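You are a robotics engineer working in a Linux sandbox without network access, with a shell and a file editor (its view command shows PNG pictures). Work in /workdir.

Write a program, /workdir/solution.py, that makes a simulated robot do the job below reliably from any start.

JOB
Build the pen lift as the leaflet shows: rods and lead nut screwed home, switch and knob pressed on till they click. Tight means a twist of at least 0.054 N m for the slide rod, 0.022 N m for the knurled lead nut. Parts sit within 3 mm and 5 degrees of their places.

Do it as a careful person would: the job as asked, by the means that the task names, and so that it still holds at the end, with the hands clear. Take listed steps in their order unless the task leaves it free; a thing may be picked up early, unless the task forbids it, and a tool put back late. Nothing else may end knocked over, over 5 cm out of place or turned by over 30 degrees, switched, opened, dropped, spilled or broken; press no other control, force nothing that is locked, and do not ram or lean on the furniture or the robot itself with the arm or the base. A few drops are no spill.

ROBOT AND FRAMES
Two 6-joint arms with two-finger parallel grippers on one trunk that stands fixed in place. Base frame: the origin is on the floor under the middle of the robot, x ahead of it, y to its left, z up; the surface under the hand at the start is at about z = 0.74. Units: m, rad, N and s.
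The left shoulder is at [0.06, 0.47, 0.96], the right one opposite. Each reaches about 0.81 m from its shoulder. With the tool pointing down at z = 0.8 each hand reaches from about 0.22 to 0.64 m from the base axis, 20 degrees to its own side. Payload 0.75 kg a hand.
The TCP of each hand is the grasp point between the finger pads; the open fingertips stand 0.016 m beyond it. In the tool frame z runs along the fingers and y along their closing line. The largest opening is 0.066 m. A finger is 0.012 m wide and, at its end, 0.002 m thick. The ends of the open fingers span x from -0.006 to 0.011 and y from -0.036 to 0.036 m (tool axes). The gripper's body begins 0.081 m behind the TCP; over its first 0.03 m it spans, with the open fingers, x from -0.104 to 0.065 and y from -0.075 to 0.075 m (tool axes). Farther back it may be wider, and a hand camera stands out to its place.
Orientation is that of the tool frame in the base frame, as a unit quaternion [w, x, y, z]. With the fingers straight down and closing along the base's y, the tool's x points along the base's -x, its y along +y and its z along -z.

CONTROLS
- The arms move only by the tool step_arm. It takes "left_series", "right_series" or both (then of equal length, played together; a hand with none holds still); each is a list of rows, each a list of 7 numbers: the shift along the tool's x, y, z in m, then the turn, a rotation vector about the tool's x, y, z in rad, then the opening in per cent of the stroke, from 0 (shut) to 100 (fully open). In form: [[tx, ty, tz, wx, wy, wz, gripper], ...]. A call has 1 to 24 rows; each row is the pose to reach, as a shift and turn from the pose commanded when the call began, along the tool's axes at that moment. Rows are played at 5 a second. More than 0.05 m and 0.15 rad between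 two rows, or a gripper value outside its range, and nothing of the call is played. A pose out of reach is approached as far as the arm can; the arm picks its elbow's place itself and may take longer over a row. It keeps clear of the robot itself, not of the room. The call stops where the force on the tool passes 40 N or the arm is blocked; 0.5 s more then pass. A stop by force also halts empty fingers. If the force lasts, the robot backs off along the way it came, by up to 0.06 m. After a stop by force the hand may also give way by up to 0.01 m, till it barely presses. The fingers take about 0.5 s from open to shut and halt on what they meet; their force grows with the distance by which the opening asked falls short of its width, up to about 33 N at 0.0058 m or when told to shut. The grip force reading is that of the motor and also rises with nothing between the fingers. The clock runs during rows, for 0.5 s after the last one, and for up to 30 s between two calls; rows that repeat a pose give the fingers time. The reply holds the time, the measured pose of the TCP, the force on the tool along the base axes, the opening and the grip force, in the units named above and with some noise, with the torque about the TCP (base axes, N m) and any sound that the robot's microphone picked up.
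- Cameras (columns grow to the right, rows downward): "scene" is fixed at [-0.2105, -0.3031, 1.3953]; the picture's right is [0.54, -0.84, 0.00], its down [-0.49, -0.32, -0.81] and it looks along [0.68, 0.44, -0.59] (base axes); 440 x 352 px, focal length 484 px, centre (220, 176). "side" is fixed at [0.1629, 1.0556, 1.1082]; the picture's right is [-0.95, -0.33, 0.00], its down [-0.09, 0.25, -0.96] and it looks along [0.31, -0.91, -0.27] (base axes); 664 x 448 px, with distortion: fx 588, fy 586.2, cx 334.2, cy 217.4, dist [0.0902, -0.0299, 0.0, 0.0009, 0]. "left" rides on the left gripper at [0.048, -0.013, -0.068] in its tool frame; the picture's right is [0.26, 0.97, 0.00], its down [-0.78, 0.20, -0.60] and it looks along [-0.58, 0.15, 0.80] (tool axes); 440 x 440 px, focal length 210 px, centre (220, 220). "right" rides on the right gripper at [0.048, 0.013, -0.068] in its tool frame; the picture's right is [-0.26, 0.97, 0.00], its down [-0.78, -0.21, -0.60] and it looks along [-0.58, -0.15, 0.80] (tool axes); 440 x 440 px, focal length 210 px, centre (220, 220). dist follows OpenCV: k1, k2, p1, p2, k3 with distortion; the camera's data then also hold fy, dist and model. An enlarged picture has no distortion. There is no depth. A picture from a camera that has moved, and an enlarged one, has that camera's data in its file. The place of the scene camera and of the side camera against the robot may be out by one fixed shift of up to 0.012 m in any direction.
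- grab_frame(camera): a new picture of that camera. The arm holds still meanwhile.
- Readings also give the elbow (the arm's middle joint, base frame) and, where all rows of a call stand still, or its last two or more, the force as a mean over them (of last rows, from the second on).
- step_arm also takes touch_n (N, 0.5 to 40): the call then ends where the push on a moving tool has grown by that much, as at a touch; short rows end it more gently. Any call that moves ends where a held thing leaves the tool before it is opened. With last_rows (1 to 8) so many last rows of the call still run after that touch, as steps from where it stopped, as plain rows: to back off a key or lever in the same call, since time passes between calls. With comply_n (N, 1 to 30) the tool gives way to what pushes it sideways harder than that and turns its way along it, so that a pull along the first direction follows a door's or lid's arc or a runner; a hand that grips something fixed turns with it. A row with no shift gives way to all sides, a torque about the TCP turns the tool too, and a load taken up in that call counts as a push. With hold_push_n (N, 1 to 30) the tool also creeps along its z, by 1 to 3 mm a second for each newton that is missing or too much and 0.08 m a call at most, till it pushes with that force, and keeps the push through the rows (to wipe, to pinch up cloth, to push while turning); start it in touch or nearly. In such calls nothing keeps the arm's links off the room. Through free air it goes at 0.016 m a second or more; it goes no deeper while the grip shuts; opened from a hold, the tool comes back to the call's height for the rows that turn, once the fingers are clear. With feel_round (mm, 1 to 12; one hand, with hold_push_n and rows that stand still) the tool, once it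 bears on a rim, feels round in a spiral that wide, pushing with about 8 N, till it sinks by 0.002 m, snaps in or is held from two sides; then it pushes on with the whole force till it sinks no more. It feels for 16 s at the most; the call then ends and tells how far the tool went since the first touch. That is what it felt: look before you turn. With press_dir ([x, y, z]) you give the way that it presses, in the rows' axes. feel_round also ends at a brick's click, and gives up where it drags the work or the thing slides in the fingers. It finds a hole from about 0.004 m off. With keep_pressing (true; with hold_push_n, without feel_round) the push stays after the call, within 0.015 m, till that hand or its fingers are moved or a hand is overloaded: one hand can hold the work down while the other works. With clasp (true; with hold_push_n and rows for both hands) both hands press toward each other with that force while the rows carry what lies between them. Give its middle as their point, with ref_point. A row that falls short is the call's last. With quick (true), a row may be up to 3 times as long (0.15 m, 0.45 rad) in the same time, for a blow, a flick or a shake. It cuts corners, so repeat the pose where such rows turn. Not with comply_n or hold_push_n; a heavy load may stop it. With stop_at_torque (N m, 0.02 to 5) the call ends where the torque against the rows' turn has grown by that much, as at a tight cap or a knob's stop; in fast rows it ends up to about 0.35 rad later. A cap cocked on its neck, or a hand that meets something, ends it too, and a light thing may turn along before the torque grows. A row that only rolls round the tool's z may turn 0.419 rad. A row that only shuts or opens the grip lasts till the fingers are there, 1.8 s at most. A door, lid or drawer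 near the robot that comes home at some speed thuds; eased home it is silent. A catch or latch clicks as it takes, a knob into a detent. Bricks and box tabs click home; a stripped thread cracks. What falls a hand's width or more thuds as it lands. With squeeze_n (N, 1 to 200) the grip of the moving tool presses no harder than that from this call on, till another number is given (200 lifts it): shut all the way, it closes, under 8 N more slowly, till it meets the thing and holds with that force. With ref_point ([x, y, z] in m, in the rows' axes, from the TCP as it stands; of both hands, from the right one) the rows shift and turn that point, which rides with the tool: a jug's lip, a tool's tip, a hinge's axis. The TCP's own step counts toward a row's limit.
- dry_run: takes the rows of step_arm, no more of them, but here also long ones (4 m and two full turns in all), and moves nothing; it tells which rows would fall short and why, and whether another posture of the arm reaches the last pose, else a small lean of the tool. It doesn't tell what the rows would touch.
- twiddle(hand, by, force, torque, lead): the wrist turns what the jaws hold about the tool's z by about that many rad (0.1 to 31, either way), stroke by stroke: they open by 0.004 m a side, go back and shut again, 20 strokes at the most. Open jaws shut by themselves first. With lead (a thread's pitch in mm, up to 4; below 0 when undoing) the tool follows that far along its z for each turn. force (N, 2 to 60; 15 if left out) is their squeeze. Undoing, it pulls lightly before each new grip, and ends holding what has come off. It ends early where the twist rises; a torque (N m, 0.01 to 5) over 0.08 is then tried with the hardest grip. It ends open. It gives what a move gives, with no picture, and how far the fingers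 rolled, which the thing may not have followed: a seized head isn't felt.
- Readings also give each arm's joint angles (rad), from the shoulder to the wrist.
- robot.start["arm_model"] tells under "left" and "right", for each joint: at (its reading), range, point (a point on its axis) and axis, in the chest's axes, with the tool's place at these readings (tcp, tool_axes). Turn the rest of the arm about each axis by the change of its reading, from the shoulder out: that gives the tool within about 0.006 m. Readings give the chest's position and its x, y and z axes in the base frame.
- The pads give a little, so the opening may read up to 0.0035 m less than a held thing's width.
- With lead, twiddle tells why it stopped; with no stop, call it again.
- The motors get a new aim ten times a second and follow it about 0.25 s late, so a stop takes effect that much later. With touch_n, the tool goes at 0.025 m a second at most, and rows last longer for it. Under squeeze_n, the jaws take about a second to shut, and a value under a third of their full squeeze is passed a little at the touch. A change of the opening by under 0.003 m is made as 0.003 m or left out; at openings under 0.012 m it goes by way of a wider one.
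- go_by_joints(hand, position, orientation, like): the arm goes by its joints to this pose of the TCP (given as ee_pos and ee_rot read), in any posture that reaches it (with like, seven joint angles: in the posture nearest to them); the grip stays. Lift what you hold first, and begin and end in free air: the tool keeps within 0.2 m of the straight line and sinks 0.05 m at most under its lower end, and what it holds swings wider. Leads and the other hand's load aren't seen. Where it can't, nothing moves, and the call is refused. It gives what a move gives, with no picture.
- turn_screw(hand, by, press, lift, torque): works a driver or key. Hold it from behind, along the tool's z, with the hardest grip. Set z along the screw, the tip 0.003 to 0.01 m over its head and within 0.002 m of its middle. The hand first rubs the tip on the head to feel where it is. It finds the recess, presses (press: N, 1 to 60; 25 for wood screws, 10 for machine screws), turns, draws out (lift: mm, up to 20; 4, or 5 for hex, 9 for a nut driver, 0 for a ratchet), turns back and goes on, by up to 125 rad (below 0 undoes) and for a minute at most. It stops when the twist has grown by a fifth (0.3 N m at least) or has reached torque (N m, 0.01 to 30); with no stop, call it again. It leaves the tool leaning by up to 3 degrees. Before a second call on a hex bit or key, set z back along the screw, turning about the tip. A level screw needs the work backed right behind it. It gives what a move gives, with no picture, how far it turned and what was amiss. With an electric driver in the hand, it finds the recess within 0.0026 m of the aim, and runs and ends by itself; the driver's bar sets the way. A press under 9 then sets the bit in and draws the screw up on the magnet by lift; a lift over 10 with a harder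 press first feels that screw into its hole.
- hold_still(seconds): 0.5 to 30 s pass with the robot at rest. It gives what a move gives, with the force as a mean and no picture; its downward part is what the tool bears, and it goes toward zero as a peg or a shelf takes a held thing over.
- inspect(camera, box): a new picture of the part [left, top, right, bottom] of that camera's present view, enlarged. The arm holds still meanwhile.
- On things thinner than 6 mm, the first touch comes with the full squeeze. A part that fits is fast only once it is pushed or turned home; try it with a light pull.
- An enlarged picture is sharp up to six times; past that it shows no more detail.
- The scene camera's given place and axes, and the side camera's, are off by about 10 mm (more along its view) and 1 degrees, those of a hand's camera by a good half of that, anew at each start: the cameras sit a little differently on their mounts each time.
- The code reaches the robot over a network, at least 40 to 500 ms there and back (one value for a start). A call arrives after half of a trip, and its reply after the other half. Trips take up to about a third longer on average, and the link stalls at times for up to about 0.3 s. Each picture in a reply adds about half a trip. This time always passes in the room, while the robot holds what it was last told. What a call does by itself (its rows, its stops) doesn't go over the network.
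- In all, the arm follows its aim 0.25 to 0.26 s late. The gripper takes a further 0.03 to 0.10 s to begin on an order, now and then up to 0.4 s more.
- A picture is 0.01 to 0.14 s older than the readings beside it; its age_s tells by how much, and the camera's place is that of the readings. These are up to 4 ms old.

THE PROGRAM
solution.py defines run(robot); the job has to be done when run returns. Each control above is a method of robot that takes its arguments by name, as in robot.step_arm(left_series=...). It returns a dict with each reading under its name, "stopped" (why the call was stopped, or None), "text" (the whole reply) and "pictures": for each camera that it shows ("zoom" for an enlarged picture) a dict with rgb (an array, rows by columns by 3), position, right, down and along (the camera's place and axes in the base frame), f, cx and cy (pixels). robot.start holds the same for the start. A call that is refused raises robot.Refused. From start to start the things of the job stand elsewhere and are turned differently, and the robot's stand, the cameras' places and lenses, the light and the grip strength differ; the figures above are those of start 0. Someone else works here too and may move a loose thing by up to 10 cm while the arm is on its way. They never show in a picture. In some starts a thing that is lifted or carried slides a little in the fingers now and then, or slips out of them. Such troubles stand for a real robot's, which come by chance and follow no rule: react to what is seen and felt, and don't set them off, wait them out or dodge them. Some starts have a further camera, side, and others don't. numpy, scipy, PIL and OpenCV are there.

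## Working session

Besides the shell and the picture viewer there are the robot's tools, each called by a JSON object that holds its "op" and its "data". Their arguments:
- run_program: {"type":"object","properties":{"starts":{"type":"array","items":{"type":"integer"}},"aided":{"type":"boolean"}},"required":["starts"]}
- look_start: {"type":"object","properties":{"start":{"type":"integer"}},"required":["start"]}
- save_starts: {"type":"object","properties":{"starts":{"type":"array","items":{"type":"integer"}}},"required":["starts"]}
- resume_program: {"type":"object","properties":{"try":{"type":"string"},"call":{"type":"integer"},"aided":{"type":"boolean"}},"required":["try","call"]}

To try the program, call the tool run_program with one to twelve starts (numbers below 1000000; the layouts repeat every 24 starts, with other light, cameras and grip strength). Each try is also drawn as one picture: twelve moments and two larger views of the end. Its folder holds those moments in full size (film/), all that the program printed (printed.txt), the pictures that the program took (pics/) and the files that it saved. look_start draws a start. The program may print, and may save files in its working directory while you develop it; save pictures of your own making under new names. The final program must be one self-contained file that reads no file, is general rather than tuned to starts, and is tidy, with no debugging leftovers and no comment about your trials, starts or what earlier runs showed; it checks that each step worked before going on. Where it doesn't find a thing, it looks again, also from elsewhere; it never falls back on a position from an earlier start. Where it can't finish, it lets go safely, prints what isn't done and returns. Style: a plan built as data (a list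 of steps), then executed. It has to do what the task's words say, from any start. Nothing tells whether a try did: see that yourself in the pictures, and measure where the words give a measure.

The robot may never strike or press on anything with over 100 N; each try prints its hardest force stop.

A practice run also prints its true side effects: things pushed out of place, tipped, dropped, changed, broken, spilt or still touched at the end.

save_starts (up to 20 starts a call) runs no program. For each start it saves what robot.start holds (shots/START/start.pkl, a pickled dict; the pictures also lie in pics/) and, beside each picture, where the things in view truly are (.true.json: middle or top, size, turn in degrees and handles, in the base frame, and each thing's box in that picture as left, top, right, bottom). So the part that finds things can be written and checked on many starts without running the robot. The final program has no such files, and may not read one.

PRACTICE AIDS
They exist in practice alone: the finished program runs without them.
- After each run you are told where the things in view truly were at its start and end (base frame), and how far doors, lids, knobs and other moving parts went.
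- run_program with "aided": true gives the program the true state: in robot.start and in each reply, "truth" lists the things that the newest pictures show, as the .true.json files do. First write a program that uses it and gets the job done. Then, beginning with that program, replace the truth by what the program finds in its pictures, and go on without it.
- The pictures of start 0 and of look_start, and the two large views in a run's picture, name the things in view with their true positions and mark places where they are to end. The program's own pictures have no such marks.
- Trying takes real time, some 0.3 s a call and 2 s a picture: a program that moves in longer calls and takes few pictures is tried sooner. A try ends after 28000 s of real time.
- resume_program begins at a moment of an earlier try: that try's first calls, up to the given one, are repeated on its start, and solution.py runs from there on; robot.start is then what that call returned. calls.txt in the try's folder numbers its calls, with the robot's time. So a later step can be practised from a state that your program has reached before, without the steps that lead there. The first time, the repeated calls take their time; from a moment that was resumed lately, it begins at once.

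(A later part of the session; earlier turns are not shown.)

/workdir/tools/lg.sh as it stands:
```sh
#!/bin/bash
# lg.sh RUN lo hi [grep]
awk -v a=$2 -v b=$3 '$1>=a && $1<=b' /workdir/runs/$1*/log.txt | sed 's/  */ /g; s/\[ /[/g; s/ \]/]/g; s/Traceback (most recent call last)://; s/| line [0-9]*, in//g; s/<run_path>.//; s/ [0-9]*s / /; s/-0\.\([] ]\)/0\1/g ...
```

```bash
cd /workdir && cat src/m_build.py
```

```text
# ---------------------------------------------------------------- taking parts up and setting them down

class Handler(Surveyor):
    def __init__(self, robot):
        super().__init__(robot)
        self.fitting = None
        self.mishaps = Trouble, robot.Refused, ValueError, LookupError, cv2.error

    def locate(self, arm, thing):
        """Measures a loose part's pose from just above it."""
        kind, screens = thing.kind, self.bench.solids(thing)
        view = arm.look_at(apply(thing.pose, kind.shape.skin), 12 * MM)
        lies_flat = abs(np.sin(2 * tilt_of(thing.pose))) < 0.01 and kind.name not in HOLDERS
        doubt = spread(4, 0.5, 3, 0.5) if lies_flat else spread(4, 2, 3, 0.5)
        guesses = leanings(thing.pose) if kind.name in HOLDERS and tilt_of(thing.pose) < 0.2 else [thing.pose]
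        fit = best_fit([view], kind.shape, guesses, doubt, screens=screens)
        show("hover " + kind.name, view, kind.shape, fit, thing.pose)  #D
        if fit.support < 0.3 + kind.boldness:
            self.bench.missed.append(thing)
            raise Trouble(f"the {kind.name} is not where it was", thing)
        others = [pose for pose in overturned(kind, fit.pose)
                  if best_fit([view], kind.shape, [pose], doubt, screens=screens).support > fit.support + 0.1]
        if kind is ROD and is_reversed([view], fit.pose, screens):
            others = [end_for_end(kind, fit.pose)]
        if others:
            thing.pose = plainest(kind, others[0])
            raise Trouble(f"the {kind.name} is the other way round")
        thing.pose = fit.pose

    def pick(self, grasp):
        arm, thing, kind = grasp.arm, grasp.thing, grasp.thing.kind
        log("== pick", kind.name, arm.hand, "cost", grasp.cost, "lean", np.degrees(lean_of(grasp.hold)), "tilt", np.degrees(tilt_of(thing.pose)))  #D
        self.travel(arm, grasp.hover, grasp.opening)
        self.locate(arm, thing)
        goal = thing.pose @ inv(grasp.hold)
        if kind.folds == 0 and tilt_of(thing.pose) < 0.05:
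            goal = shifted(grasp.pose, apply(goal, PADS) - apply(grasp.pose, PADS))
        arm.settle(shifted(goal, grasp.up * (grasp.over + 6 * MM)), within=1.5 * MM, tries=2)
        arm.settle(goal, within=0.8 * MM, tries=3)
        miss = apply(goal, PADS) - apply(arm.pose, PADS)  #D
        arm.grip(0)
        log("gripped", miss / MM, arm.width / MM, arm.reply[arm.hand + "_finger_force"])  #D
        if abs(arm.width + 1.3 * MM - grasp.width) > 2.5 * MM:
            raise Trouble(f"the {kind.name} is not between the fingers", thing)
        arm.load, thing.width, thing.is_fast = thing, arm.width, False
        thing.hold = thing.first_hold = grasp.squared(inv(arm.pose) @ thing.pose)
        if kind is not BASE:
            self.withdraw(arm, 55 * MM if kind.name in HOLDERS else HOVER)
            self.check_hold(arm, 0.0)
            self.bench.emptied.append(thing.pose[:3, 3])
        return arm

    @staticmethod
    def sees_hold(arm, inertia=0.08):
        """Measures how the part sits in the fingers; a change counts if it fits the picture better by `inertia`."""
        thing, kind = arm.load, arm.load.kind
        if arm.width < 3 * MM:
            raise Trouble(f"the {kind.name} has slipped out of the fingers", thing)
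        doubt = np.r_[np.array([3, 0.15, 3]) * MM, np.radians([1, 5, 2 if kind.folds else 0.5])]
        skin, pivot = apply(thing.hold, kind.shape.skin), apply(inv(thing.hold), PADS)
        far = [0, -5, 5, 10] + [20] * (kind.height > 0.1)
        steps, best = np.r_[0:4, -3:0] if kind.is_bar or kind is MOTOR else [0], None
        holds = [thing.hold @ (frame(EX * n * 12 * MM) if kind.is_bar else frame(R=turn(EZ * n / 10))) for n in steps]
        for reach, tips, slides in ((4, (0, -0.06, 0.06, -0.15, 0.15), [0]), (10, np.r_[0:7, -6:0] * 0.1, far),
                                    (10, np.arange(63) * 0.1, [0])):
            guesses = [nudged(hold, np.r_[0, 0, z * MM, 0, a, 0], PADS) for hold, a, z in product(holds, tips, slides)]
            extent = skin if max(tips) < 1 else np.vstack([apply(guess, kind.shape.skin[::9]) for guess in guesses])
            view = arm.look_at(apply(arm.pose, extent[extent[:, 2] > -0.02]), (reach + 3) * MM).seen_from(arm.mount)
            view.spacing = 8 * (kind.is_bar and reach > 4)
            fit = best_fit([uncover(view, skin)], kind.shape, guesses, doubt, reach * MM, (), pivot, reach, MM / 2, 50)
            same = Fit([view], kind.shape, thing.hold, doubt / 1000, reach=MM, pivot=pivot)
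            fit = same if same.support > fit.support - inertia else fit
            show("held " + kind.name, view, kind.shape, fit, thing.hold)  #D
            best = fit if best is None or fit.support > best.support + 0.08 else best
            if best.support > 0.4 + kind.boldness:
                break
        if best.support < 0.25 + kind.boldness:
            return False
        turned, thing.hold = angle_between(best.pose[:3, 2], thing.hold[:3, 2]), best.pose
        if turned > 0.25 and inertia:
            raise Trouble(f"the {kind.name} has turned in the fingers")
        return True

    def check_hold(self, arm, inertia=0.08):
        if not self.sees_hold(arm, inertia):
            raise Trouble(f"the {arm.load.kind.name} does not sit well in the fingers", arm.load)

    @staticmethod
    def withdraw(arm, height):
        """Lifts the hand straight up, as far towards this height as it reaches."""
        if not arm.aim_known:
            arm.restate_aim()
        for pose in (shifted(arm.pose, EZ * h) for h in np.arange(height, 0, -4 * MM)):
            if arm.joints_for(pose, 0.993) is not None:
                return arm.glide(pose, step=7 * MM)

    @staticmethod
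    def let_go(arm, gap=9 * MM):
        arm.grip(max(arm.width, arm.load.width if arm.load else 0) + gap, squeeze_n=200)
        if arm.load:
            arm.load.hold = arm.load = None

    def sighting_pose(self, arm, entry, target):
        """A pose near the entry from which the camera sees the target past the held part."""
        shape, radius = arm.load.kind.shape, (24 if arm.load.kind is MOTOR else 9) * MM
        ring = target + radius * np.array([heading(a * np.pi / 4) for a in range(8)])
        best = np.inf, shifted(entry, EZ * 10 * MM)
        offsets = [d * heading(a) + EZ * 0.016 for d in (0.015, 0.03, 0.045) for a in np.arange(12) * np.pi / 6]
        for pose in [shifted(entry, offset) for offset in offsets + [EZ * 0.016, EZ * 0.035]]:
            way = [blend(pose, shifted(entry, EZ * 10 * MM), s) for s in np.linspace(0, 0.9, 7)]
            room = self.bench.room(arm, way, arm.width)
            if room is None:
                continue
            held, lens = pose @ arm.load.hold, arm.lens(pose)
            hidden = np.any([other.hides(apply(inv(at), lens.pose[:3, 3]), apply(inv(at), ring + EZ * 3 * MM), MM)
                             for other, at in ((shape, held), (self.bench.assembly(), self.bench.base.pose))], 0)
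            swept = np.vstack([balls_at(at @ arm.load.hold, shape.skin) for at in way])
            room = min(room, self.bench.gaps(swept, far=0.015).min() - 2 * MM)
            cost = (10 * np.mean(hidden | ~lens.shows(lens.project(ring), 20)) + 3 * tightness(room) + 20 * (room < MM)
                    + norm((pose - entry)[:3, 3]) / 0.03 + 2 * angle_between(lens.pose[:3, 3] - target, EZ))
            best = (cost, pose) if cost < best[0] else best
        return best[1]

    def line_up(self, arm, shape, pose, place, entry):
        """Brings the held part near the entry to its place on a shape; returns the tool's pose with the part there."""
        thing, seat = arm.load, inv(pose) @ place
        mouth = seat[:3, 3] + EZ * entry
        self.travel(arm, self.sighting_pose(arm, shifted(place @ inv(thing.hold), EZ * entry), apply(pose, mouth)))
        self.check_hold(arm)
        held = [(thing.kind.shape, arm.pose @ thing.hold)]
        if thing.kind.folds:
            view = arm.look_at(apply(pose, shape.skin), 8 * MM)
            fit = best_fit([view], shape, [pose], spread(3, 0.01, 1, 0.5), 6 * MM, held)
            show("whole", view, shape, fit, pose)  #D
            pose = fit.pose if fit.support > 0.35 and fit.count > 60 else pose
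        radius = (38 if thing.kind is MOTOR else 18) * MM
        for wider, enough in ((0, 0.33), (12 * MM, 0.28)):
            view, near = arm.look(apply(pose, mouth), radius + wider), shape.near(mouth, radius + 2 * wider)
            doubt = spread(2 + wider / 3 / MM, 0.01, 0.3, 0.05)
            fit = best_fit([view], near, [pose], doubt, 6 * MM + wider, held, mouth, cell=0.35 * MM)
            show("mouth " + thing.kind.name, view, near, fit, pose)  #D
            if fit.support > enough:
                return fit.pose @ seat @ inv(thing.hold)
        raise Trouble(f"the place for the {thing.kind.name} is not to be seen")

    @staticmethod
    def height(arm, home):
        """How far the held part still is above its place."""
        return ((arm.pose - home) @ arm.load.hold)[2, 3]

    def enter(self, arm, home, entry, depth):
        """Lowers the part past a height at which it may catch, feeling round with a light push if it does."""
        tip = arm.load.hold[:3, 3]  #D
        if self.height(arm, home) > entry + 6 * MM:
            arm.glide(shifted(home, EZ * (entry + 4 * MM)), False, 7 * MM)
        arm.glide(shifted(home, EZ * (entry - 1.5 * MM)), False, 2 * MM, push=2.0)
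        log("entered", entry / MM, (apply(arm.pose, tip) - apply(home, tip) - EZ * entry) / MM)  #D
        for radius in (2.5 * MM, 4 * MM):
            if self.height(arm, home) > entry - depth:
                self.wiggle(arm, home, radius)
                log("wiggled", (apply(arm.pose, tip) - apply(home, tip) - EZ * entry) / MM)  #D
        if self.height(arm, home) > entry - depth:
            raise Trouble(f"the {arm.load.kind.name} does not go in")

    def wiggle(self, arm, home, radius):
        centre = shifted(home, EZ * (self.height(arm, home) - 1.5 * MM))
        tip = apply(centre, arm.load.hold[:3, 3])
        twist = 10 * radius * (arm.load.kind in (MOTOR, SWITCH)) + 4 * radius * (arm.load.kind is BRIDGE)
        spiral = [nudged(centre, np.r_[radius * s * heading(18 * s), EZ * twist * np.sin(29 * s)], tip)
                  for s in np.linspace(0.1, 1, 19)]
        arm.follow([arm.reach(pose) for pose in spiral + [centre]], False, arm.push)

    def slide_in(self, arm, home, entries, ends_on_thread=False):
        if len(entries) and self.height(arm, home) > entries[0]:
            arm.settle(shifted(home, EZ * (entries[0] + 5 * MM)), arm.load.hold[:3, 3], 0.7 * MM, 5)
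            log("over entry", (((home - arm.pose) @ arm.load.hold)[:3, 3] + EZ * (entries[0] + 5 * MM)) / MM)  #D
        for entry in entries:
            if self.height(arm, home) > entry - 2.5 * MM:
                self.enter(arm, home, entry, (-3.5 if ends_on_thread and entry == entries[-1] else 2.5) * MM)

    def put_down(self, arm):
        """Sets the held part down at a good place or, failing that, where it was taken up."""
        thing, bench = arm.load, self.bench
        way = way_down(bench, arm, thing, thing.hold, arm.width, self.left, thorough=True)
        rest = way[1] if way else thing.pose @ inv(thing.first_hold) @ thing.hold
        log("put down", way and way[0], rest[:3, 3] / MM)  #D
        if thing.kind.name in HOLDERS and rest[2, 2] > 0.9:
            depth = (35.4 if thing.kind is ROD else 42.5) * MM
            home = self.line_up(arm, *bench.fixtures[0], rest, depth)
            self.slide_in(arm, home, [depth, depth - 7 * MM, depth - 11 * MM])
        else:
            self.travel(arm, shifted(rest @ inv(thing.hold), EZ * 0.02))
            self.sees_hold(arm)
            home = rest @ inv(thing.hold)
        arm.glide(home, False, 5 * MM, push=1.0)
        thing.pose = plainest(thing.kind, shifted(rest, ((arm.pose - home) @ thing.hold)[:3, 3] * [1, 1, 0]))
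        bench.emptied = [place for place in bench.emptied if norm(place - thing.pose[:3, 3]) > 0.025]
        self.let_go(arm, 12 * MM)
        self.withdraw(arm, max(HOVER, thing.pose[2, 3] + thing.kind.height - arm.pose[2, 3] + 0.025))

    def choose(self, things, step=None):
        """A grasp of one of these parts or, failing that, of a loose part that is in the way."""
        bench = self.bench
        grasp = best_grasp(bench, self.arms, [t for t in things if not any(o.covers(t) for o in bench.loose())], step)
        movable = [o for o in bench.loose() if o.kind.name not in HOLDERS or tilt_of(o.pose) > 0.5]
        neighbours = sorted((o.distance(t.middle), i) for t in things for i, o in enumerate(movable) if o is not t)
        for other in [movable[i] for distance, i in neighbours[:4] if distance < 0.12]:
            if grasp is None and best_grasp(bench, self.arms, [t for t in things if t is not other], step, other):
                grasp = best_grasp(bench, self.arms, [other])
        grasp = grasp or best_grasp(bench, self.arms, things, step)
        if grasp is None:
            self.drag_out(things[0])
            raise Trouble(f"there was no room to take the {things[0].kind.name}", things[0])
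        return grasp

    def drag_out(self, thing):
        way = way_out(self.bench, self.arms, thing)
        log("drag out", thing.kind.name, way and (way[0].hand, way[1][:3, 2], (way[2] - way[1])[:3, 3] / MM))  #D
        if way:
            arm, start, end = way
            self.travel(arm, shifted(end, EZ * HOVER), 0)
            arm.glide(shifted(end, EZ * 7 * MM))
            arm.settle(shifted(start, EZ * 7 * MM), within=1.5 * MM, tries=2)
            for pose in (start, end):
                arm.glide(pose, False, 3 * MM, push=2 + 3 * thing.kind.weight)
            self.withdraw(arm, HOVER)

    def free_hand(self, arm):
        """Lifts a hand clear, with its part if that is loose; returns a part that has fallen out of it."""
        bench, thing = self.bench, arm.load
        if thing and arm.width > 3 * MM and thing is not bench.base and not thing.turns:
            over_base = bench.base.distance(apply(arm.pose, PADS) * [1, 1, 0] + EZ * bench.level) < 0.01
            self.withdraw(arm, bench.level + (0.18 if over_base else 0.07) - (arm.pose @ thing.hold)[2, 3])
            self.fitting = None
            return None
        if thing and thing is not bench.base and not self.fitting:
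            thing.pose = arm.pose @ thing.hold
            bench.emptied, bench.fallen = [], [np.r_[thing.middle[:2], bench.level]]
        if arm.opening == 0 or thing:
            self.let_go(arm)
        if arm.pose[2, 3] < bench.level + 0.2:
            self.withdraw(arm, 0.06)
        return None if self.fitting else thing

    def recover(self, trouble):
        """Brings both hands up again, and looks for whatever is no longer where it was."""
        bench = self.bench
        lost = {trouble.thing, *[self.free_hand(arm) for arm in self.arms]} - {None, bench.base}
< truncated lines 251-254 >
...             return
            self.put_down(arm)
        bench.things = [t for t in bench.things if t not in lost]
        for thing in lost:
            self.look_for(thing.kind, np.r_[thing.middle[:2], bench.level])
        if bench.base and not lost:
            self.find_base()

    def laden(self):
        return [arm for arm in self.arms if arm.load]

    def attempt(self, action, *arguments, tries=24):
        """Repeats an action until it reports that it is done, putting things right after each trouble."""
        trouble = None
        for _ in range(tries):
            try:
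                if trouble:
                    self.recover(trouble)
                    trouble = None
                if action(*arguments):
                    return
            except self.mishaps as error:
                print(f"Trying again: {error}.")
                fail(); peek(self, self.left.pose[:3, 3], 0.1, ("scene",))  #D
                trouble = error if isinstance(error, Trouble) else Trouble(str(error))
        raise GivingUp(trouble or "it takes too many moves")

    def finish(self):
        """Sets down whatever is still held, and takes both hands clear."""
        for arm in self.arms:
            for action in (self.free_hand, self.put_down, self.put_down, self.park):
                try:
                    if arm.load or action != self.put_down:
                        action(arm)
                except self.mishaps as error:
                    print(f"While clearing away: {error}.")


# ---------------------------------------------------------------- building

class Builder(Handler):
    def prepare(self):
        """Uncovers hidden parts, clears the ground round the pen lift, and draws the base within reach."""
        bench = self.bench
        for arm in self.laden():
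            self.put_down(arm)
        for cover in bench.loose(BRIDGE) + bench.loose(CARRIAGE):
            under = [thing for thing in bench.loose() if cover.covers(thing)]
            if not cover.moved and (under or any(bench.lacks(step.kind) for step in PLAN)):
                place = cover.middle
                self.put_down(self.pick(self.choose([cover])))
                cover.moved = norm(cover.middle - place) > 0.01
                bench.things = [thing for thing in bench.things if thing not in under]
                self.search(self.overview(place))
                return False
        goal = working_place(bench, self.left)
        way = np.vstack([apply(blend(bench.base.pose, goal, s), BASE.shape.skin) for s in np.linspace(0, 1, 5)])
        bench.planned = [(bench.assembly(PLAN), goal)]
        moves = norm(goal - bench.base.pose) > 0.005
        for thing in bench.loose():
            if thing.kind.name in HOLDERS or thing.moved or norm(thing.middle - goal[:3, 3]) > 0.2:
                continue
            in_the_way = moves and thing.kind.shape.distance(apply(inv(thing.pose), way)).min() < 0.008
            with bench.as_planned():
                grasp = best_grasp(bench, self.arms, [thing])
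            if in_the_way or thing.kind is not MOTOR and (grasp is None or grasp.cost > 3.5):
                thing.moved = True
                grasp = self.choose([thing])
                thing.moved, grasp.thing.moved = grasp.thing.moved, True
                self.put_down(self.pick(grasp))
                return False
        if moves:
            self.slide_base(goal)
        self.find_base()
        return True

    def slide_base(self, goal):
        bench = self.bench
        grasps = [g for arm in self.arms for g in grasps_of(arm, bench.base)
                  if arm.joints_for(goal @ inv(g.hold)) is not None and g.is_free(bench)]
        if not grasps:
            raise Trouble("there is no room to take the base")
        arm = self.pick(min(grasps, key=lambda g: g.cost + 25 * max(g.arm.kin.stretch(g.pose) - 0.85, 0)))
        end = goal @ inv(bench.base.hold)
        for pose, lift in ((arm.pose, 5 * MM), (end, 5 * MM), (end, 0)):
            arm.glide(shifted(pose, EZ * lift), False, 4 * MM)
        bench.bare |= BASE.shape.distance(apply(inv(bench.base.pose), table_grid(bench.CELL, bench.level))
                                          .reshape(-1, 3)).reshape(bench.bare.shape) < 0.012
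        bench.move_base(goal)
        self.let_go(arm)
        self.withdraw(arm, HOVER)

    def fit_part(self, step):
        """One move of a part towards its place; True once it is there and fast."""
        bench = self.bench
        if self.fitting:
            return self.check_fit(step, *self.fitting)
        if not self.laden():
            if not bench.loose(step.kind):
                self.look_for(step.kind)
            if not bench.loose(step.kind):
                raise GivingUp(f"no {step.kind.name} is to be found")
            self.pick(self.choose(bench.loose(step.kind), step))
        arm = self.laden()[0]
        thing = arm.load
        is_ready = arm is self.left and thing.kind is step.kind and arm.width > thing.width - 2.5 * MM
        way = is_ready and way_in(bench, arm, step, thing.hold, arm.width)
        if way:
            _, seat, fall = way
            home = self.line_up(arm, bench.assembly(), bench.base.pose, bench.base.pose @ seat, step.entries[0])
            self.fitting = thing, seat, fall
            self.drive_home(arm, home, step, fall)
        else:
            self.put_down(arm)
        return False

    def drive_home(self, arm, home, step, fall):
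        thing = arm.load
        arm.clicked, thing.is_fast = thing.is_fast, step.finish == "release"
        entries = step.entries[step.entries > fall] - fall
        thing.is_fast = getattr(self, step.finish)(arm, shifted(home, EZ * fall), entries, step)
        thing.attempts += 1
        self.withdraw(arm, 0.045)

    def check_fit(self, step, thing, seat, fall):
        """Looks whether the part is home; takes hold of it again if it isn't."""
        arm, bench = self.left, self.bench
        thing.pose = bench.base.pose @ seat
        seen = self.height_in_place(thing, seat, step.entries[0])
        if seen is None:
            self.fitting = None
            raise Trouble(f"the {step.kind.name} is not in its place", thing)
        height, view = seen
        if height < -5 * MM:
            raise Trouble(f"the {step.kind.name} sits too low")
        if thing.kind is MOTOR and label_shares([tint(view)], thing.pose)[0] < 0.3:
            if not turn_to_label(thing, [view] + self.close_ups([thing])):
                self.fitting = None
                return False
        if height < 2.2 * MM and (thing.is_fast or thing.attempts > (1 if step.lead else 3)):
            if not thing.is_fast:
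                print(f"The {step.kind.name} looks home, but could not be felt or heard to be fast.")
            thing.seat, self.fitting = seat, None
            bench.move_base(bench.base.pose)
            return True
        log("again", height / MM, thing.is_fast)  #D
        thing.pose = shifted(bench.base.pose @ seat, EZ * height)
        home = bench.base.pose @ seat @ inv(thing.first_hold)
        self.travel(arm, shifted(home, EZ * (max(step.entries[0], height + 0.03) + 0.01)), thing.width + 12 * MM)
        arm.settle(shifted(home, EZ * max(height, fall)), within=MM, tries=2)
        arm.grip(0)
        if abs(arm.width - thing.width) > 2.5 * MM:
            raise Trouble(f"the {step.kind.name} is not between the fingers")
        arm.load, thing.hold = thing, inv(arm.pose) @ thing.pose
        if thing.turns:
            thing.turns = float(np.clip(THREAD_TURNS - (height - 0.5 * MM) / step.lead, 0, thing.turns))
        self.drive_home(arm, shifted(arm.pose, -EZ * height), step, fall)
        return False

    def release(self, arm, home, entries, step):
        """Slides the part down as far as the hand has room, and lets go."""
        self.slide_in(arm, home, entries)
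        arm.glide(home, False, 5 * MM, push=1.5)
        log("down", ((arm.pose - home) @ arm.load.hold)[:3, 3] / MM)  #D
        if self.height(arm, home) > 3 * MM:
            self.wiggle(arm, home, 2.5 * MM)
            arm.glide(home, False, 5 * MM, push=1.5)
            log("down again", ((arm.pose - home) @ arm.load.hold)[:3, 3] / MM)  #D
        self.let_go(arm)
        return True

    def screw(self, arm, home, entries, step):
        """Turns the part down its thread, the last of the way in short strokes, till the fingers slip round it."""
        thing, side = arm.load, arm.kin.side
        if not thing.turns:
            self.slide_in(arm, home, entries, ends_on_thread=True)
        place, angle, height = home @ thing.hold, arm.reach(home)[5], self.height(arm, home)
        short, twists = 7 * MM / thing.width, []

        def pose_at(roll, h):
            return place @ frame(EZ * h, turn(-EZ * side * (roll - angle))) @ inv(thing.hold)

        def rolls_within(by):
            """The wrist's angles over a turn by this much, as far as its range and the room allow."""
            end = np.clip(arm.q[5] + side * by, -2.9, 2.9)
            rolls = np.linspace(arm.q[5], end, 2 + int(abs(end - arm.q[5]) / 0.12))
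            rooms = [self.bench.room(arm, [pose_at(roll, height + 4 * MM)], arm.width) for roll in rolls[1:]]
            return rolls[:1 + [room is None or room < -1.5 * MM for room in rooms + [None]].index(True)]

        def sweep(by, sink=0.0, push=0.0):
            rolls = rolls_within(by)
            turns = np.abs(rolls - rolls[0]) / (2 * np.pi)
            poses = [pose_at(roll, height - sink * n) for roll, n in zip(rolls, turns)]
            arm.follow([arm.reach(pose) for pose in poses[::-3][::-1]], False, push, quick=True)
            return turns[-1]

        if not thing.turns:
            thing.turns = 0.01
            thing.turns += sweep(6, step.lead, push=2.0)
            height = self.height(arm, home)
            if thing.kind is ROD:
                arm.glide(pose_at(arm.q[5], height + 4 * MM), False)
                log("pulled", thing.turns, height / MM, (self.height(arm, home) - height) / MM)  #D
            if self.height(arm, home) > height + 2.9 * MM:
                height += 3 * MM
                sweep(-6)
                thing.turns = 0.0
                raise Trouble(f"the thread of the {thing.kind.name} has not caught")
        for _ in range(60):
            arm.grip(thing.width + 7 * MM, squeeze_n=200)
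            stroke = max(2 * np.pi * (THREAD_TURNS - 0.2 - thing.turns), short)
            if stroke == short and not twists or np.ptp(rolls_within(stroke)) < min(stroke, 2) - 0.05:
                thing.hold = thing.hold @ frame(EZ * (apply(inv(thing.hold), PADS) - thing.kind.pinches[0][0]))
                sweep(-6)
                at = shifted(place, EZ * max(THREAD_TURNS - thing.turns, 0) * step.lead)
                place, twists = shifted(place, self.drift_of(arm, thing.kind, at)), []
                arm.settle(pose_at(arm.q[5], height), within=0.8 * MM, tries=1)
            arm.grip(0, squeeze_n=step.squeeze)
            if abs(arm.width - thing.width) > 3 * MM:
                raise Trouble(f"the {thing.kind.name} is not between the fingers")
            sink = step.lead * (thing.turns < THREAD_TURNS)
            turns = sweep(stroke, sink)
            thing.turns, height = thing.turns + turns, height - turns * sink
            if stroke == short:
                twists.append(arm.reply[arm.hand + "_torque"][2])
            log("turned", thing.turns, ((arm.pose @ thing.hold)[:3, 3] - place[:3, 3]) / MM, arm.reply["left_torque"][2], 0.0)  #D
            is_tight = thing.turns > THREAD_TURNS + 0.4 and len(twists) >= 5 and np.mean(twists[-5:]) > 0.075
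            if is_tight or thing.turns > THREAD_TURNS + 1.8:
                break
        self.let_go(arm, 7 * MM)
        return is_tight

    def drift_of(self, arm, kind, pose):
        """How far to the side of a pose on the pen lift a part is seen."""
        view = arm.look_at(apply(pose, kind.shape.skin), 7 * MM)
        screens = [(self.bench.assembly(), self.bench.base.pose)]
        fit = best_fit([view], kind.shape, [pose], spread(2, 0.3, 0.1, 0.5), 5 * MM, screens,
                       apply(inv(pose) @ arm.pose, PADS), cell=0.5 * MM)
        show("drift " + kind.name, view, kind.shape, fit, pose)  #D
        return (fit.pivot - apply(arm.pose, PADS)) * [1, 1, 0] * (fit.support > 0.4)

    def snap(self, arm, home, entries, step):
        """Presses the part into a shallow pocket till it clicks; where it lands on the rim, tries next to it."""
        tip = arm.load.hold[:3, 3]
        for x, y in ((-0.3, 0), (-1.1, 0), (0.5, 0), (-0.3, 0.9), (-0.3, -0.9), (-1.9, 0), (1.3, 0)):
            if not arm.clicked:
                goal = aim = home @ frame([x * MM, y * MM, 0])
                arm.settle(shifted(goal, EZ * (entries[0] + 5 * MM)), tip, 0.7 * MM, 3)
                for height in (entries[0] + 3 * MM, entries[0] + MM, entries[0] - MM, 0):
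                    arm.glide(shifted(aim, EZ * height), False)
                    aim = shifted(aim, 0.7 * (apply(goal, tip) - apply(arm.pose, tip)) * [1, 1, 0])
                    log("eased", x, y, (apply(arm.pose, tip) - apply(goal, tip)) / MM)  #D
                arm.press_until_click(shifted(goal, EZ * self.height(arm, goal)), 15)
        if not arm.clicked:
            raise Trouble(f"the {step.kind.name} does not go in")
        self.let_go(arm)
        return True

    def press(self, arm, home, entries, step):
        """Presses the part on until it clicks: first in the grip, then with the fingertips on its top."""
        place = home @ arm.load.hold
        self.slide_in(arm, home, entries)
        arm.glide(home, False, 2 * MM, push=2.0)
        self.wiggle(arm, home, 2 * MM)
        height = self.height(arm, home)
        log("press from", height / MM)  #D
        arm.press_until_click(shifted(home, EZ * height), 12)
        self.let_go(arm)
        if not arm.clicked:
            self.withdraw(arm, 0.02)
            R = tool_axes(np.arctan2(arm.pose[0, 1], -arm.pose[1, 1]))
            top = frame(place[:3, 3] + EZ * (step.kind.height + height) - R @ PADS, R)
            arm.grip(9.5 * MM)
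            arm.settle(shifted(top, EZ * 6 * MM), within=0.8 * MM)
            arm.glide(top, False, 2 * MM, push=2.0)
            arm.press_until_click(shifted(top, EZ * (arm.pose - top)[2, 3]), 27)
        return arm.clicked


def run(robot):
    builder, to_do = Builder(robot), list(PLAN)
    try:
        builder.attempt(builder.survey, tries=4)
        save(builder, "s")  #D
        builder.attempt(builder.prepare)
        for step in PLAN:
            save(builder, len(PLAN) - len(to_do))  #D
            builder.attempt(builder.fit_part, step)
            to_do.remove(step)
            print(f"Step {step.number}: the {step.kind.name} is in place.")
    except GivingUp as error:
        print(f"Stopping: {error}. Not fitted: {', '.join(step.kind.name for step in to_do)}.")
        fail()  #D
    builder.finish()
```

```bash
cd /workdir && for s in 213 214 216 217 220 223; do echo "== $s"; grep -n -E "Trying|FAIL|fail|Trouble" runs/048_start$s/log.txt | cut -c1-200 | head -12; done; cat runs/048_start213/printed.txt | head -40
```

```text
== 213
27:170 305s Traceback (most recent call last): | line 2477, in attempt | line 2567, in fit_part | line 2334, in line_up | line 2057, in travel | line 2050, in move | line 725, in follow | line 709, in
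29:174 311s Traceback (most recent call last): | line 2477, in attempt | line 2567, in fit_part | line 2334, in line_up | line 2057, in travel | line 2050, in move | line 725, in follow | line 709, in
31:178 315s Traceback (most recent call last): | line 2477, in attempt | line 2567, in fit_part | line 2334, in line_up | line 2057, in travel | line 2050, in move | line 725, in follow | line 709, in
34:182 320s Traceback (most recent call last): | line 2475, in attempt | line 2459, in recover | line 2398, in put_down | line 2057, in travel | line 2050, in move | line 725, in follow | line 709, in
36:186 325s Traceback (most recent call last): | line 2477, in attempt | line 2567, in fit_part | line 2334, in line_up | line 2057, in travel | line 2050, in move | line 725, in follow | line 709, in
38:189 327s Traceback (most recent call last): | line 2477, in attempt | line 2567, in fit_part | line 2334, in line_up | line 2057, in travel | line 2050, in move | line 725, in follow | line 709, in
71:261 469s Traceback (most recent call last): | line 2477, in attempt | line 2569, in fit_part | line 2578, in drive_home | line 2674, in screw | line 767, in settle | line 751, in check | <run_path>
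101:339 616s Traceback (most recent call last): | line 2477, in attempt | line 2560, in fit_part | line 2254, in pick | line 2301, in withdraw | line 738, in glide | line 725, in follow | line 709, in
117:398 722s Traceback (most recent call last): | line 2477, in attempt | line 2569, in fit_part | line 2578, in drive_home | line 2677, in screw | <run_path>.Trouble: the slide rod is not between the
128:416 743s Traceback (most recent call last): | line 2477, in attempt | line 2554, in fit_part | line 2589, in check_fit | <run_path>.Trouble: the slide rod is not in its place
143:468 887s Traceback (most recent call last): | line 2477, in attempt | line 2560, in fit_part | line 2240, in pick | line 2233, in locate | <run_path>.Trouble: the slide rod is the other way round
148:476 905s Traceback (most recent call last): | line 2477, in attempt | line 2560, in fit_part | line 2240, in pick | line 2233, in locate | <run_path>.Trouble: the slide rod is the other way round
== 214
242:665 1221s Traceback (most recent call last): | line 2477, in attempt | line 2560, in fit_part | line 2245, in pick | line 767, in settle | line 751, in check | <run_path>.Trouble: the left hand is
268:727 1355s Traceback (most recent call last): | line 2477, in attempt | line 2560, in fit_part | line 2254, in pick | line 2301, in withdraw | line 738, in glide | line 725, in follow | line 709, i
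317:863 1619s Traceback (most recent call last): | line 2477, in attempt | line 2560, in fit_part | line 2240, in pick | line 2233, in locate | <run_path>.Trouble: the knob is the other way round
327:891 1685s Traceback (most recent call last): | line 2477, in attempt | line 2560, in fit_part | line 2240, in pick | line 2233, in locate | <run_path>.Trouble: the knob is the other way round
== 216
167:473 923s Traceback (most recent call last): | line 2477, in attempt | line 2560, in fit_part | line 2240, in pick | line 2233, in locate | <run_path>.Trouble: the lead nut is the other way round
171:481 951s Traceback (most recent call last): | line 2477, in attempt | line 2560, in fit_part | line 2240, in pick | line 2233, in locate | <run_path>.Trouble: the lead nut is the other way round
175:489 970s Traceback (most recent call last): | line 2477, in attempt | line 2560, in fit_part | line 2240, in pick | line 2233, in locate | <run_path>.Trouble: the lead nut is the other way round
179:497 995s Traceback (most recent call last): | line 2477, in attempt | line 2560, in fit_part | line 2240, in pick | line 2233, in locate | <run_path>.Trouble: the lead nut is the other way round
227:628 1261s Traceback (most recent call last): | line 2477, in attempt | line 2560, in fit_part | line 2240, in pick | line 2226, in locate | <run_path>.Trouble: the switch is not where it was
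== 217
163:485 1136s Traceback (most recent call last): | line 2477, in attempt | line 2560, in fit_part | line 2245, in pick | line 767, in settle | line 751, in check | <run_path>.Trouble: the left hand is
== 220
36:171 342s Traceback (most recent call last): | line 2477, in attempt | line 2571, in fit_part | line 2396, in put_down | line 2385, in slide_in | line 2369, in enter | <run_path>.Trouble: the slide 
== 223
301:805 1817s Traceback (most recent call last): | line 2477, in attempt | line 2569, in fit_part | line 2578, in drive_home | line 2619, in release | line 2381, in slide_in | line 767, in settle | li
Trying again: the left arm was stopped: stopped in row 3 (left hand): the force on the tool passed its limit a
Trying again: the left arm was stopped: stopped in row 4 (left hand): the force on the tool passed its limit a
Trying again: the left arm was stopped: stopped in row 4 (left hand): the force on the tool passed its limit a
Trying again: the left arm was stopped: stopped in row 5 (left hand): the force on the tool passed its limit a
Trying again: the left arm was stopped: stopped in row 4 (left hand): the force on the tool passed its limit a
Trying again: the left arm was stopped: stopped in row 3 (left hand): the force on the tool passed its limit a
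Trying again: the left hand is held up by something.
Trying again: the left arm was stopped: stopped in row 11 (left hand): the held thing left the tool; the comma
Trying again: the slide rod is not between the fingers.
Trying again: the slide rod is not in its place.
Trying again: the slide rod is the other way round.
Trying again: the slide rod is the other way round.
Trying again: the slide rod is the other way round.
Step 13: the weight is in place.
```

```bash
cd /workdir && grep -n -i -E "stop" runs/048_start213/calls.txt | head -20 | cut -c1-250; sed -n 1,5p runs/048_start213/calls.txt | cut -c1-200
```

```text
1 1.4 s go_by_joints
2 6.1 s step_arm
3 6.9 s go_by_joints
4 9.3 s step_arm
5 9.4 s grab_frame
```

```bash
cd /workdir && W=420 tools/lg.sh 048_start213 100 275
```

```text
122 found motor 0.99; carriage 1.25; bridge 1.24; pen 0.87; slide rod 0.71; slide rod 0.67; bumper 1.25; bumper 1.24; weight 1.21; knob 1.17; lead nut 1.15; red bearing 1.10; switch 1.10; stop sleeve 1.09; stop sleeve 1.06; linear bearing 0.94; linear bearing 0.93;
122 label [-9.1 -9.1 0.5 0]
122 SAVED s at call 122 cpu 109 mem 324
122 == pick switch left cost 0.01 lean 0.00 tilt 0.00
126 hover switch sup 0.55 n 150 [-0.6 0.2 0.1] [0.1 0.5 1.5]
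131 gripped [-0.1 0.4 -0.3] 18.80 32.80
133 held switch sup 0.68 n 100 [0.9 0.1 -1.5] [0.1 -0.1 0.9]
133 put down 3.36 [480 330 748.4]
136 held switch sup 0.61 n 100 [0 0 0] [0 0 0]
139 == pick base left cost 1.46 lean 37.00 tilt 0.00
143 hover base sup 0.63 n 348 [-0.5 1 1.4] [0 0.3 0.1]
146 gripped [0.2 -0.4 -0.1] 50.70 33.00
155 front sup 0.65 n 506 [9.9 2.5 0.2] [0 0 1.6]
155 SAVED 0 at call 155 cpu 114 mem 324
155 == pick motor left cost 1.53 lean 30.00 tilt 0.00
158 hover motor sup 0.65 n 336 [1.1 0.2 0.5] [-0.1 0.2 0.2]
161 back off [1.7 -1.8 6.5] [-0.5 -0.4 8]
163 came in [-2.4 0.8 -5.3]
167 gripped [-0.3 -0.5 -0.9] 7.30 33.40
169 held motor sup 0.64 n 326 [1.3 0.1 -1] [0 -3.1 0.9]
170 ** step_arm {'stopped': 'stopped in row 3 (left hand): the force on the tool passed its limit at 40 N (the readings are from after the stop); the commanded pose is now the measured one'}
170   attempt  fit_part  line_up  travel  move  follow  play | Trouble: the left arm was stopped: stopped in row 3 (left hand): the force on the tool passed its limit at 40 N (the readings are from after the stop); the commanded pose is now the measured one
174 ** step_arm {'stopped': 'stopped in row 4 (left hand): the force on the tool passed its limit at 40 N (the readings are from after the stop); the commanded pose is now the measured one'}
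174   attempt  fit_part  line_up  travel  move  follow  play | Trouble: the left arm was stopped: stopped in row 4 (left hand): the force on the tool passed its limit at 40 N (the readings are from after the stop); the commanded pose is now the measured one
178 ** step_arm {'stopped': 'stopped in row 4 (left hand): the force on the tool passed its limit at 40 N (the readings are from after the stop); the commanded pose is now the measured one'}
178   attempt  fit_part  line_up  travel  move  follow  play | Trouble: the left arm was stopped: stopped in row 4 (left hand): the force on the tool passed its limit at 40 N (the readings are from after the stop); the commanded pose is now the measured one
181 put down 3.36 [580 350 739.4]
182 ** step_arm {'stopped': 'stopped in row 5 (left hand): the force on the tool passed its limit at 40 N (the readings are from after the stop); the commanded pose is now the measured one'}
182   attempt  recover  put_down  travel  move  follow  play | Trouble: the left arm was stopped: stopped in row 5 (left hand): the force on the tool passed its limit at 40 N (the readings are from after the stop); the commanded pose is now the measured one
186 ** step_arm {'stopped': 'stopped in row 4 (left hand): the force on the tool passed its limit at 40 N (the readings are from after the stop); the commanded pose is now the measured one'}
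186   attempt  fit_part  line_up  travel  move  follow  play | Trouble: the left arm was stopped: stopped in row 4 (left hand): the force on the tool passed its limit at 40 N (the readings are from after the stop); the commanded pose is now the measured one
189 ** step_arm {'stopped': 'stopped in row 3 (left hand): the force on the tool passed its limit at 40 N (the readings are from after the stop); the commanded pose is now the measured one'}
189   attempt  fit_part  line_up  travel  move  follow  play | Trouble: the left arm was stopped: stopped in row 3 (left hand): the force on the tool passed its limit at 40 N (the readings are from after the stop); the commanded pose is now the measured one
192 put down 3.36 [580 350 739.4]
194 held motor sup 0.59 n 319 [0 0 0] [0 0 0]
200 front sup 0.65 n 514 [0 0.4 0.3] [0 0 -0.1]
200 == pick motor left cost 0.01 lean 0.00 tilt 0.00
204 hover motor sup 0.62 n 405 [-2.9 0 -0.3] [-0.1 0.2 0.3]
208 gripped [0.4 0 0.2] 7.30 33.20
210 held motor sup 0.60 n 281 [-0.2 0.1 0] [-0.2 -1.1 -0.3]
213 held motor sup 0.65 n 281 [0 0 0] [0 0 0]
214 whole sup 0.82 n 344 [-0.8 0 0.9] [0 0 0]
215 mouth motor sup 0.47 n 101 [0.2 0.2 0] [0 0 0]
221 back off [-0.6 1.6 -0.7] [2.1 -0.3 0.4]
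223 came in [1.7 -1.7 1.2]
223 over entry [1.7 -1.7 1.2]
224 entered 7.40 [1.8 -2.9 1.3]
225 wiggled [-2.6 0.1 -5]
226 down [-2 -0.1 1]
232 front sup 0.66 n 417 [-0.1 -0.3 0.3] [0 0 0]
233 placed motor sup 0.71 n 384 [1.4 0.3 0.6] [0 -0.2 -0.3]
233 SAVED 1 at call 233 cpu 118 mem 324
233 == pick slide rod left cost 0.01 lean 0.00 tilt 0.00
236 hover slide rod sup 0.79 n 141 [-0.5 0.6 0.5] [0.7 0.4 0]
236 ends 0.75 0.58
239 gripped [-0.4 -0.2 -0.3] 8.70 33.00
241 held slide rod sup 0.82 n 161 [0.3 0 -0.4] [0 -0.8 0]
244 held slide rod sup 0.68 n 163 [0 0 0] [0 0 0]
245 mouth slide rod sup 0.60 n 52 [-0.6 0.3 0] [0 0 0]
246 over entry [-0.1 -0.3 -0.6]
247 entered 6.50 [1.6 -1 1.5]
249 pulled 0.84 7.40 -0.06
252 drift slide rod sup 0.86 n 172 [-0.3 0.6 2.1] [-0.5 -0.2 0]
256 turned 1.76 [0.7 0.1 6.3] 0.02 0.00
259 drift slide rod sup 0.83 n 171 [-0.1 0 2.1] [-0.4 -0.2 0]
261   attempt  fit_part  drive_home  screw  settle  check | Trouble: the left hand is held up by something
267 front sup 0.55 n 830 [-0.2 0.7 0.2] [0 0 -0.1]
269 front sup 0.59 n 767 [-0.1 -0.2 0.1] [0 0 -0.1]
270 placed slide rod sup 0.81 n 180 [-0.4 -0.7 4.3] [0.2 0 0]
270 again 4.33 False
```

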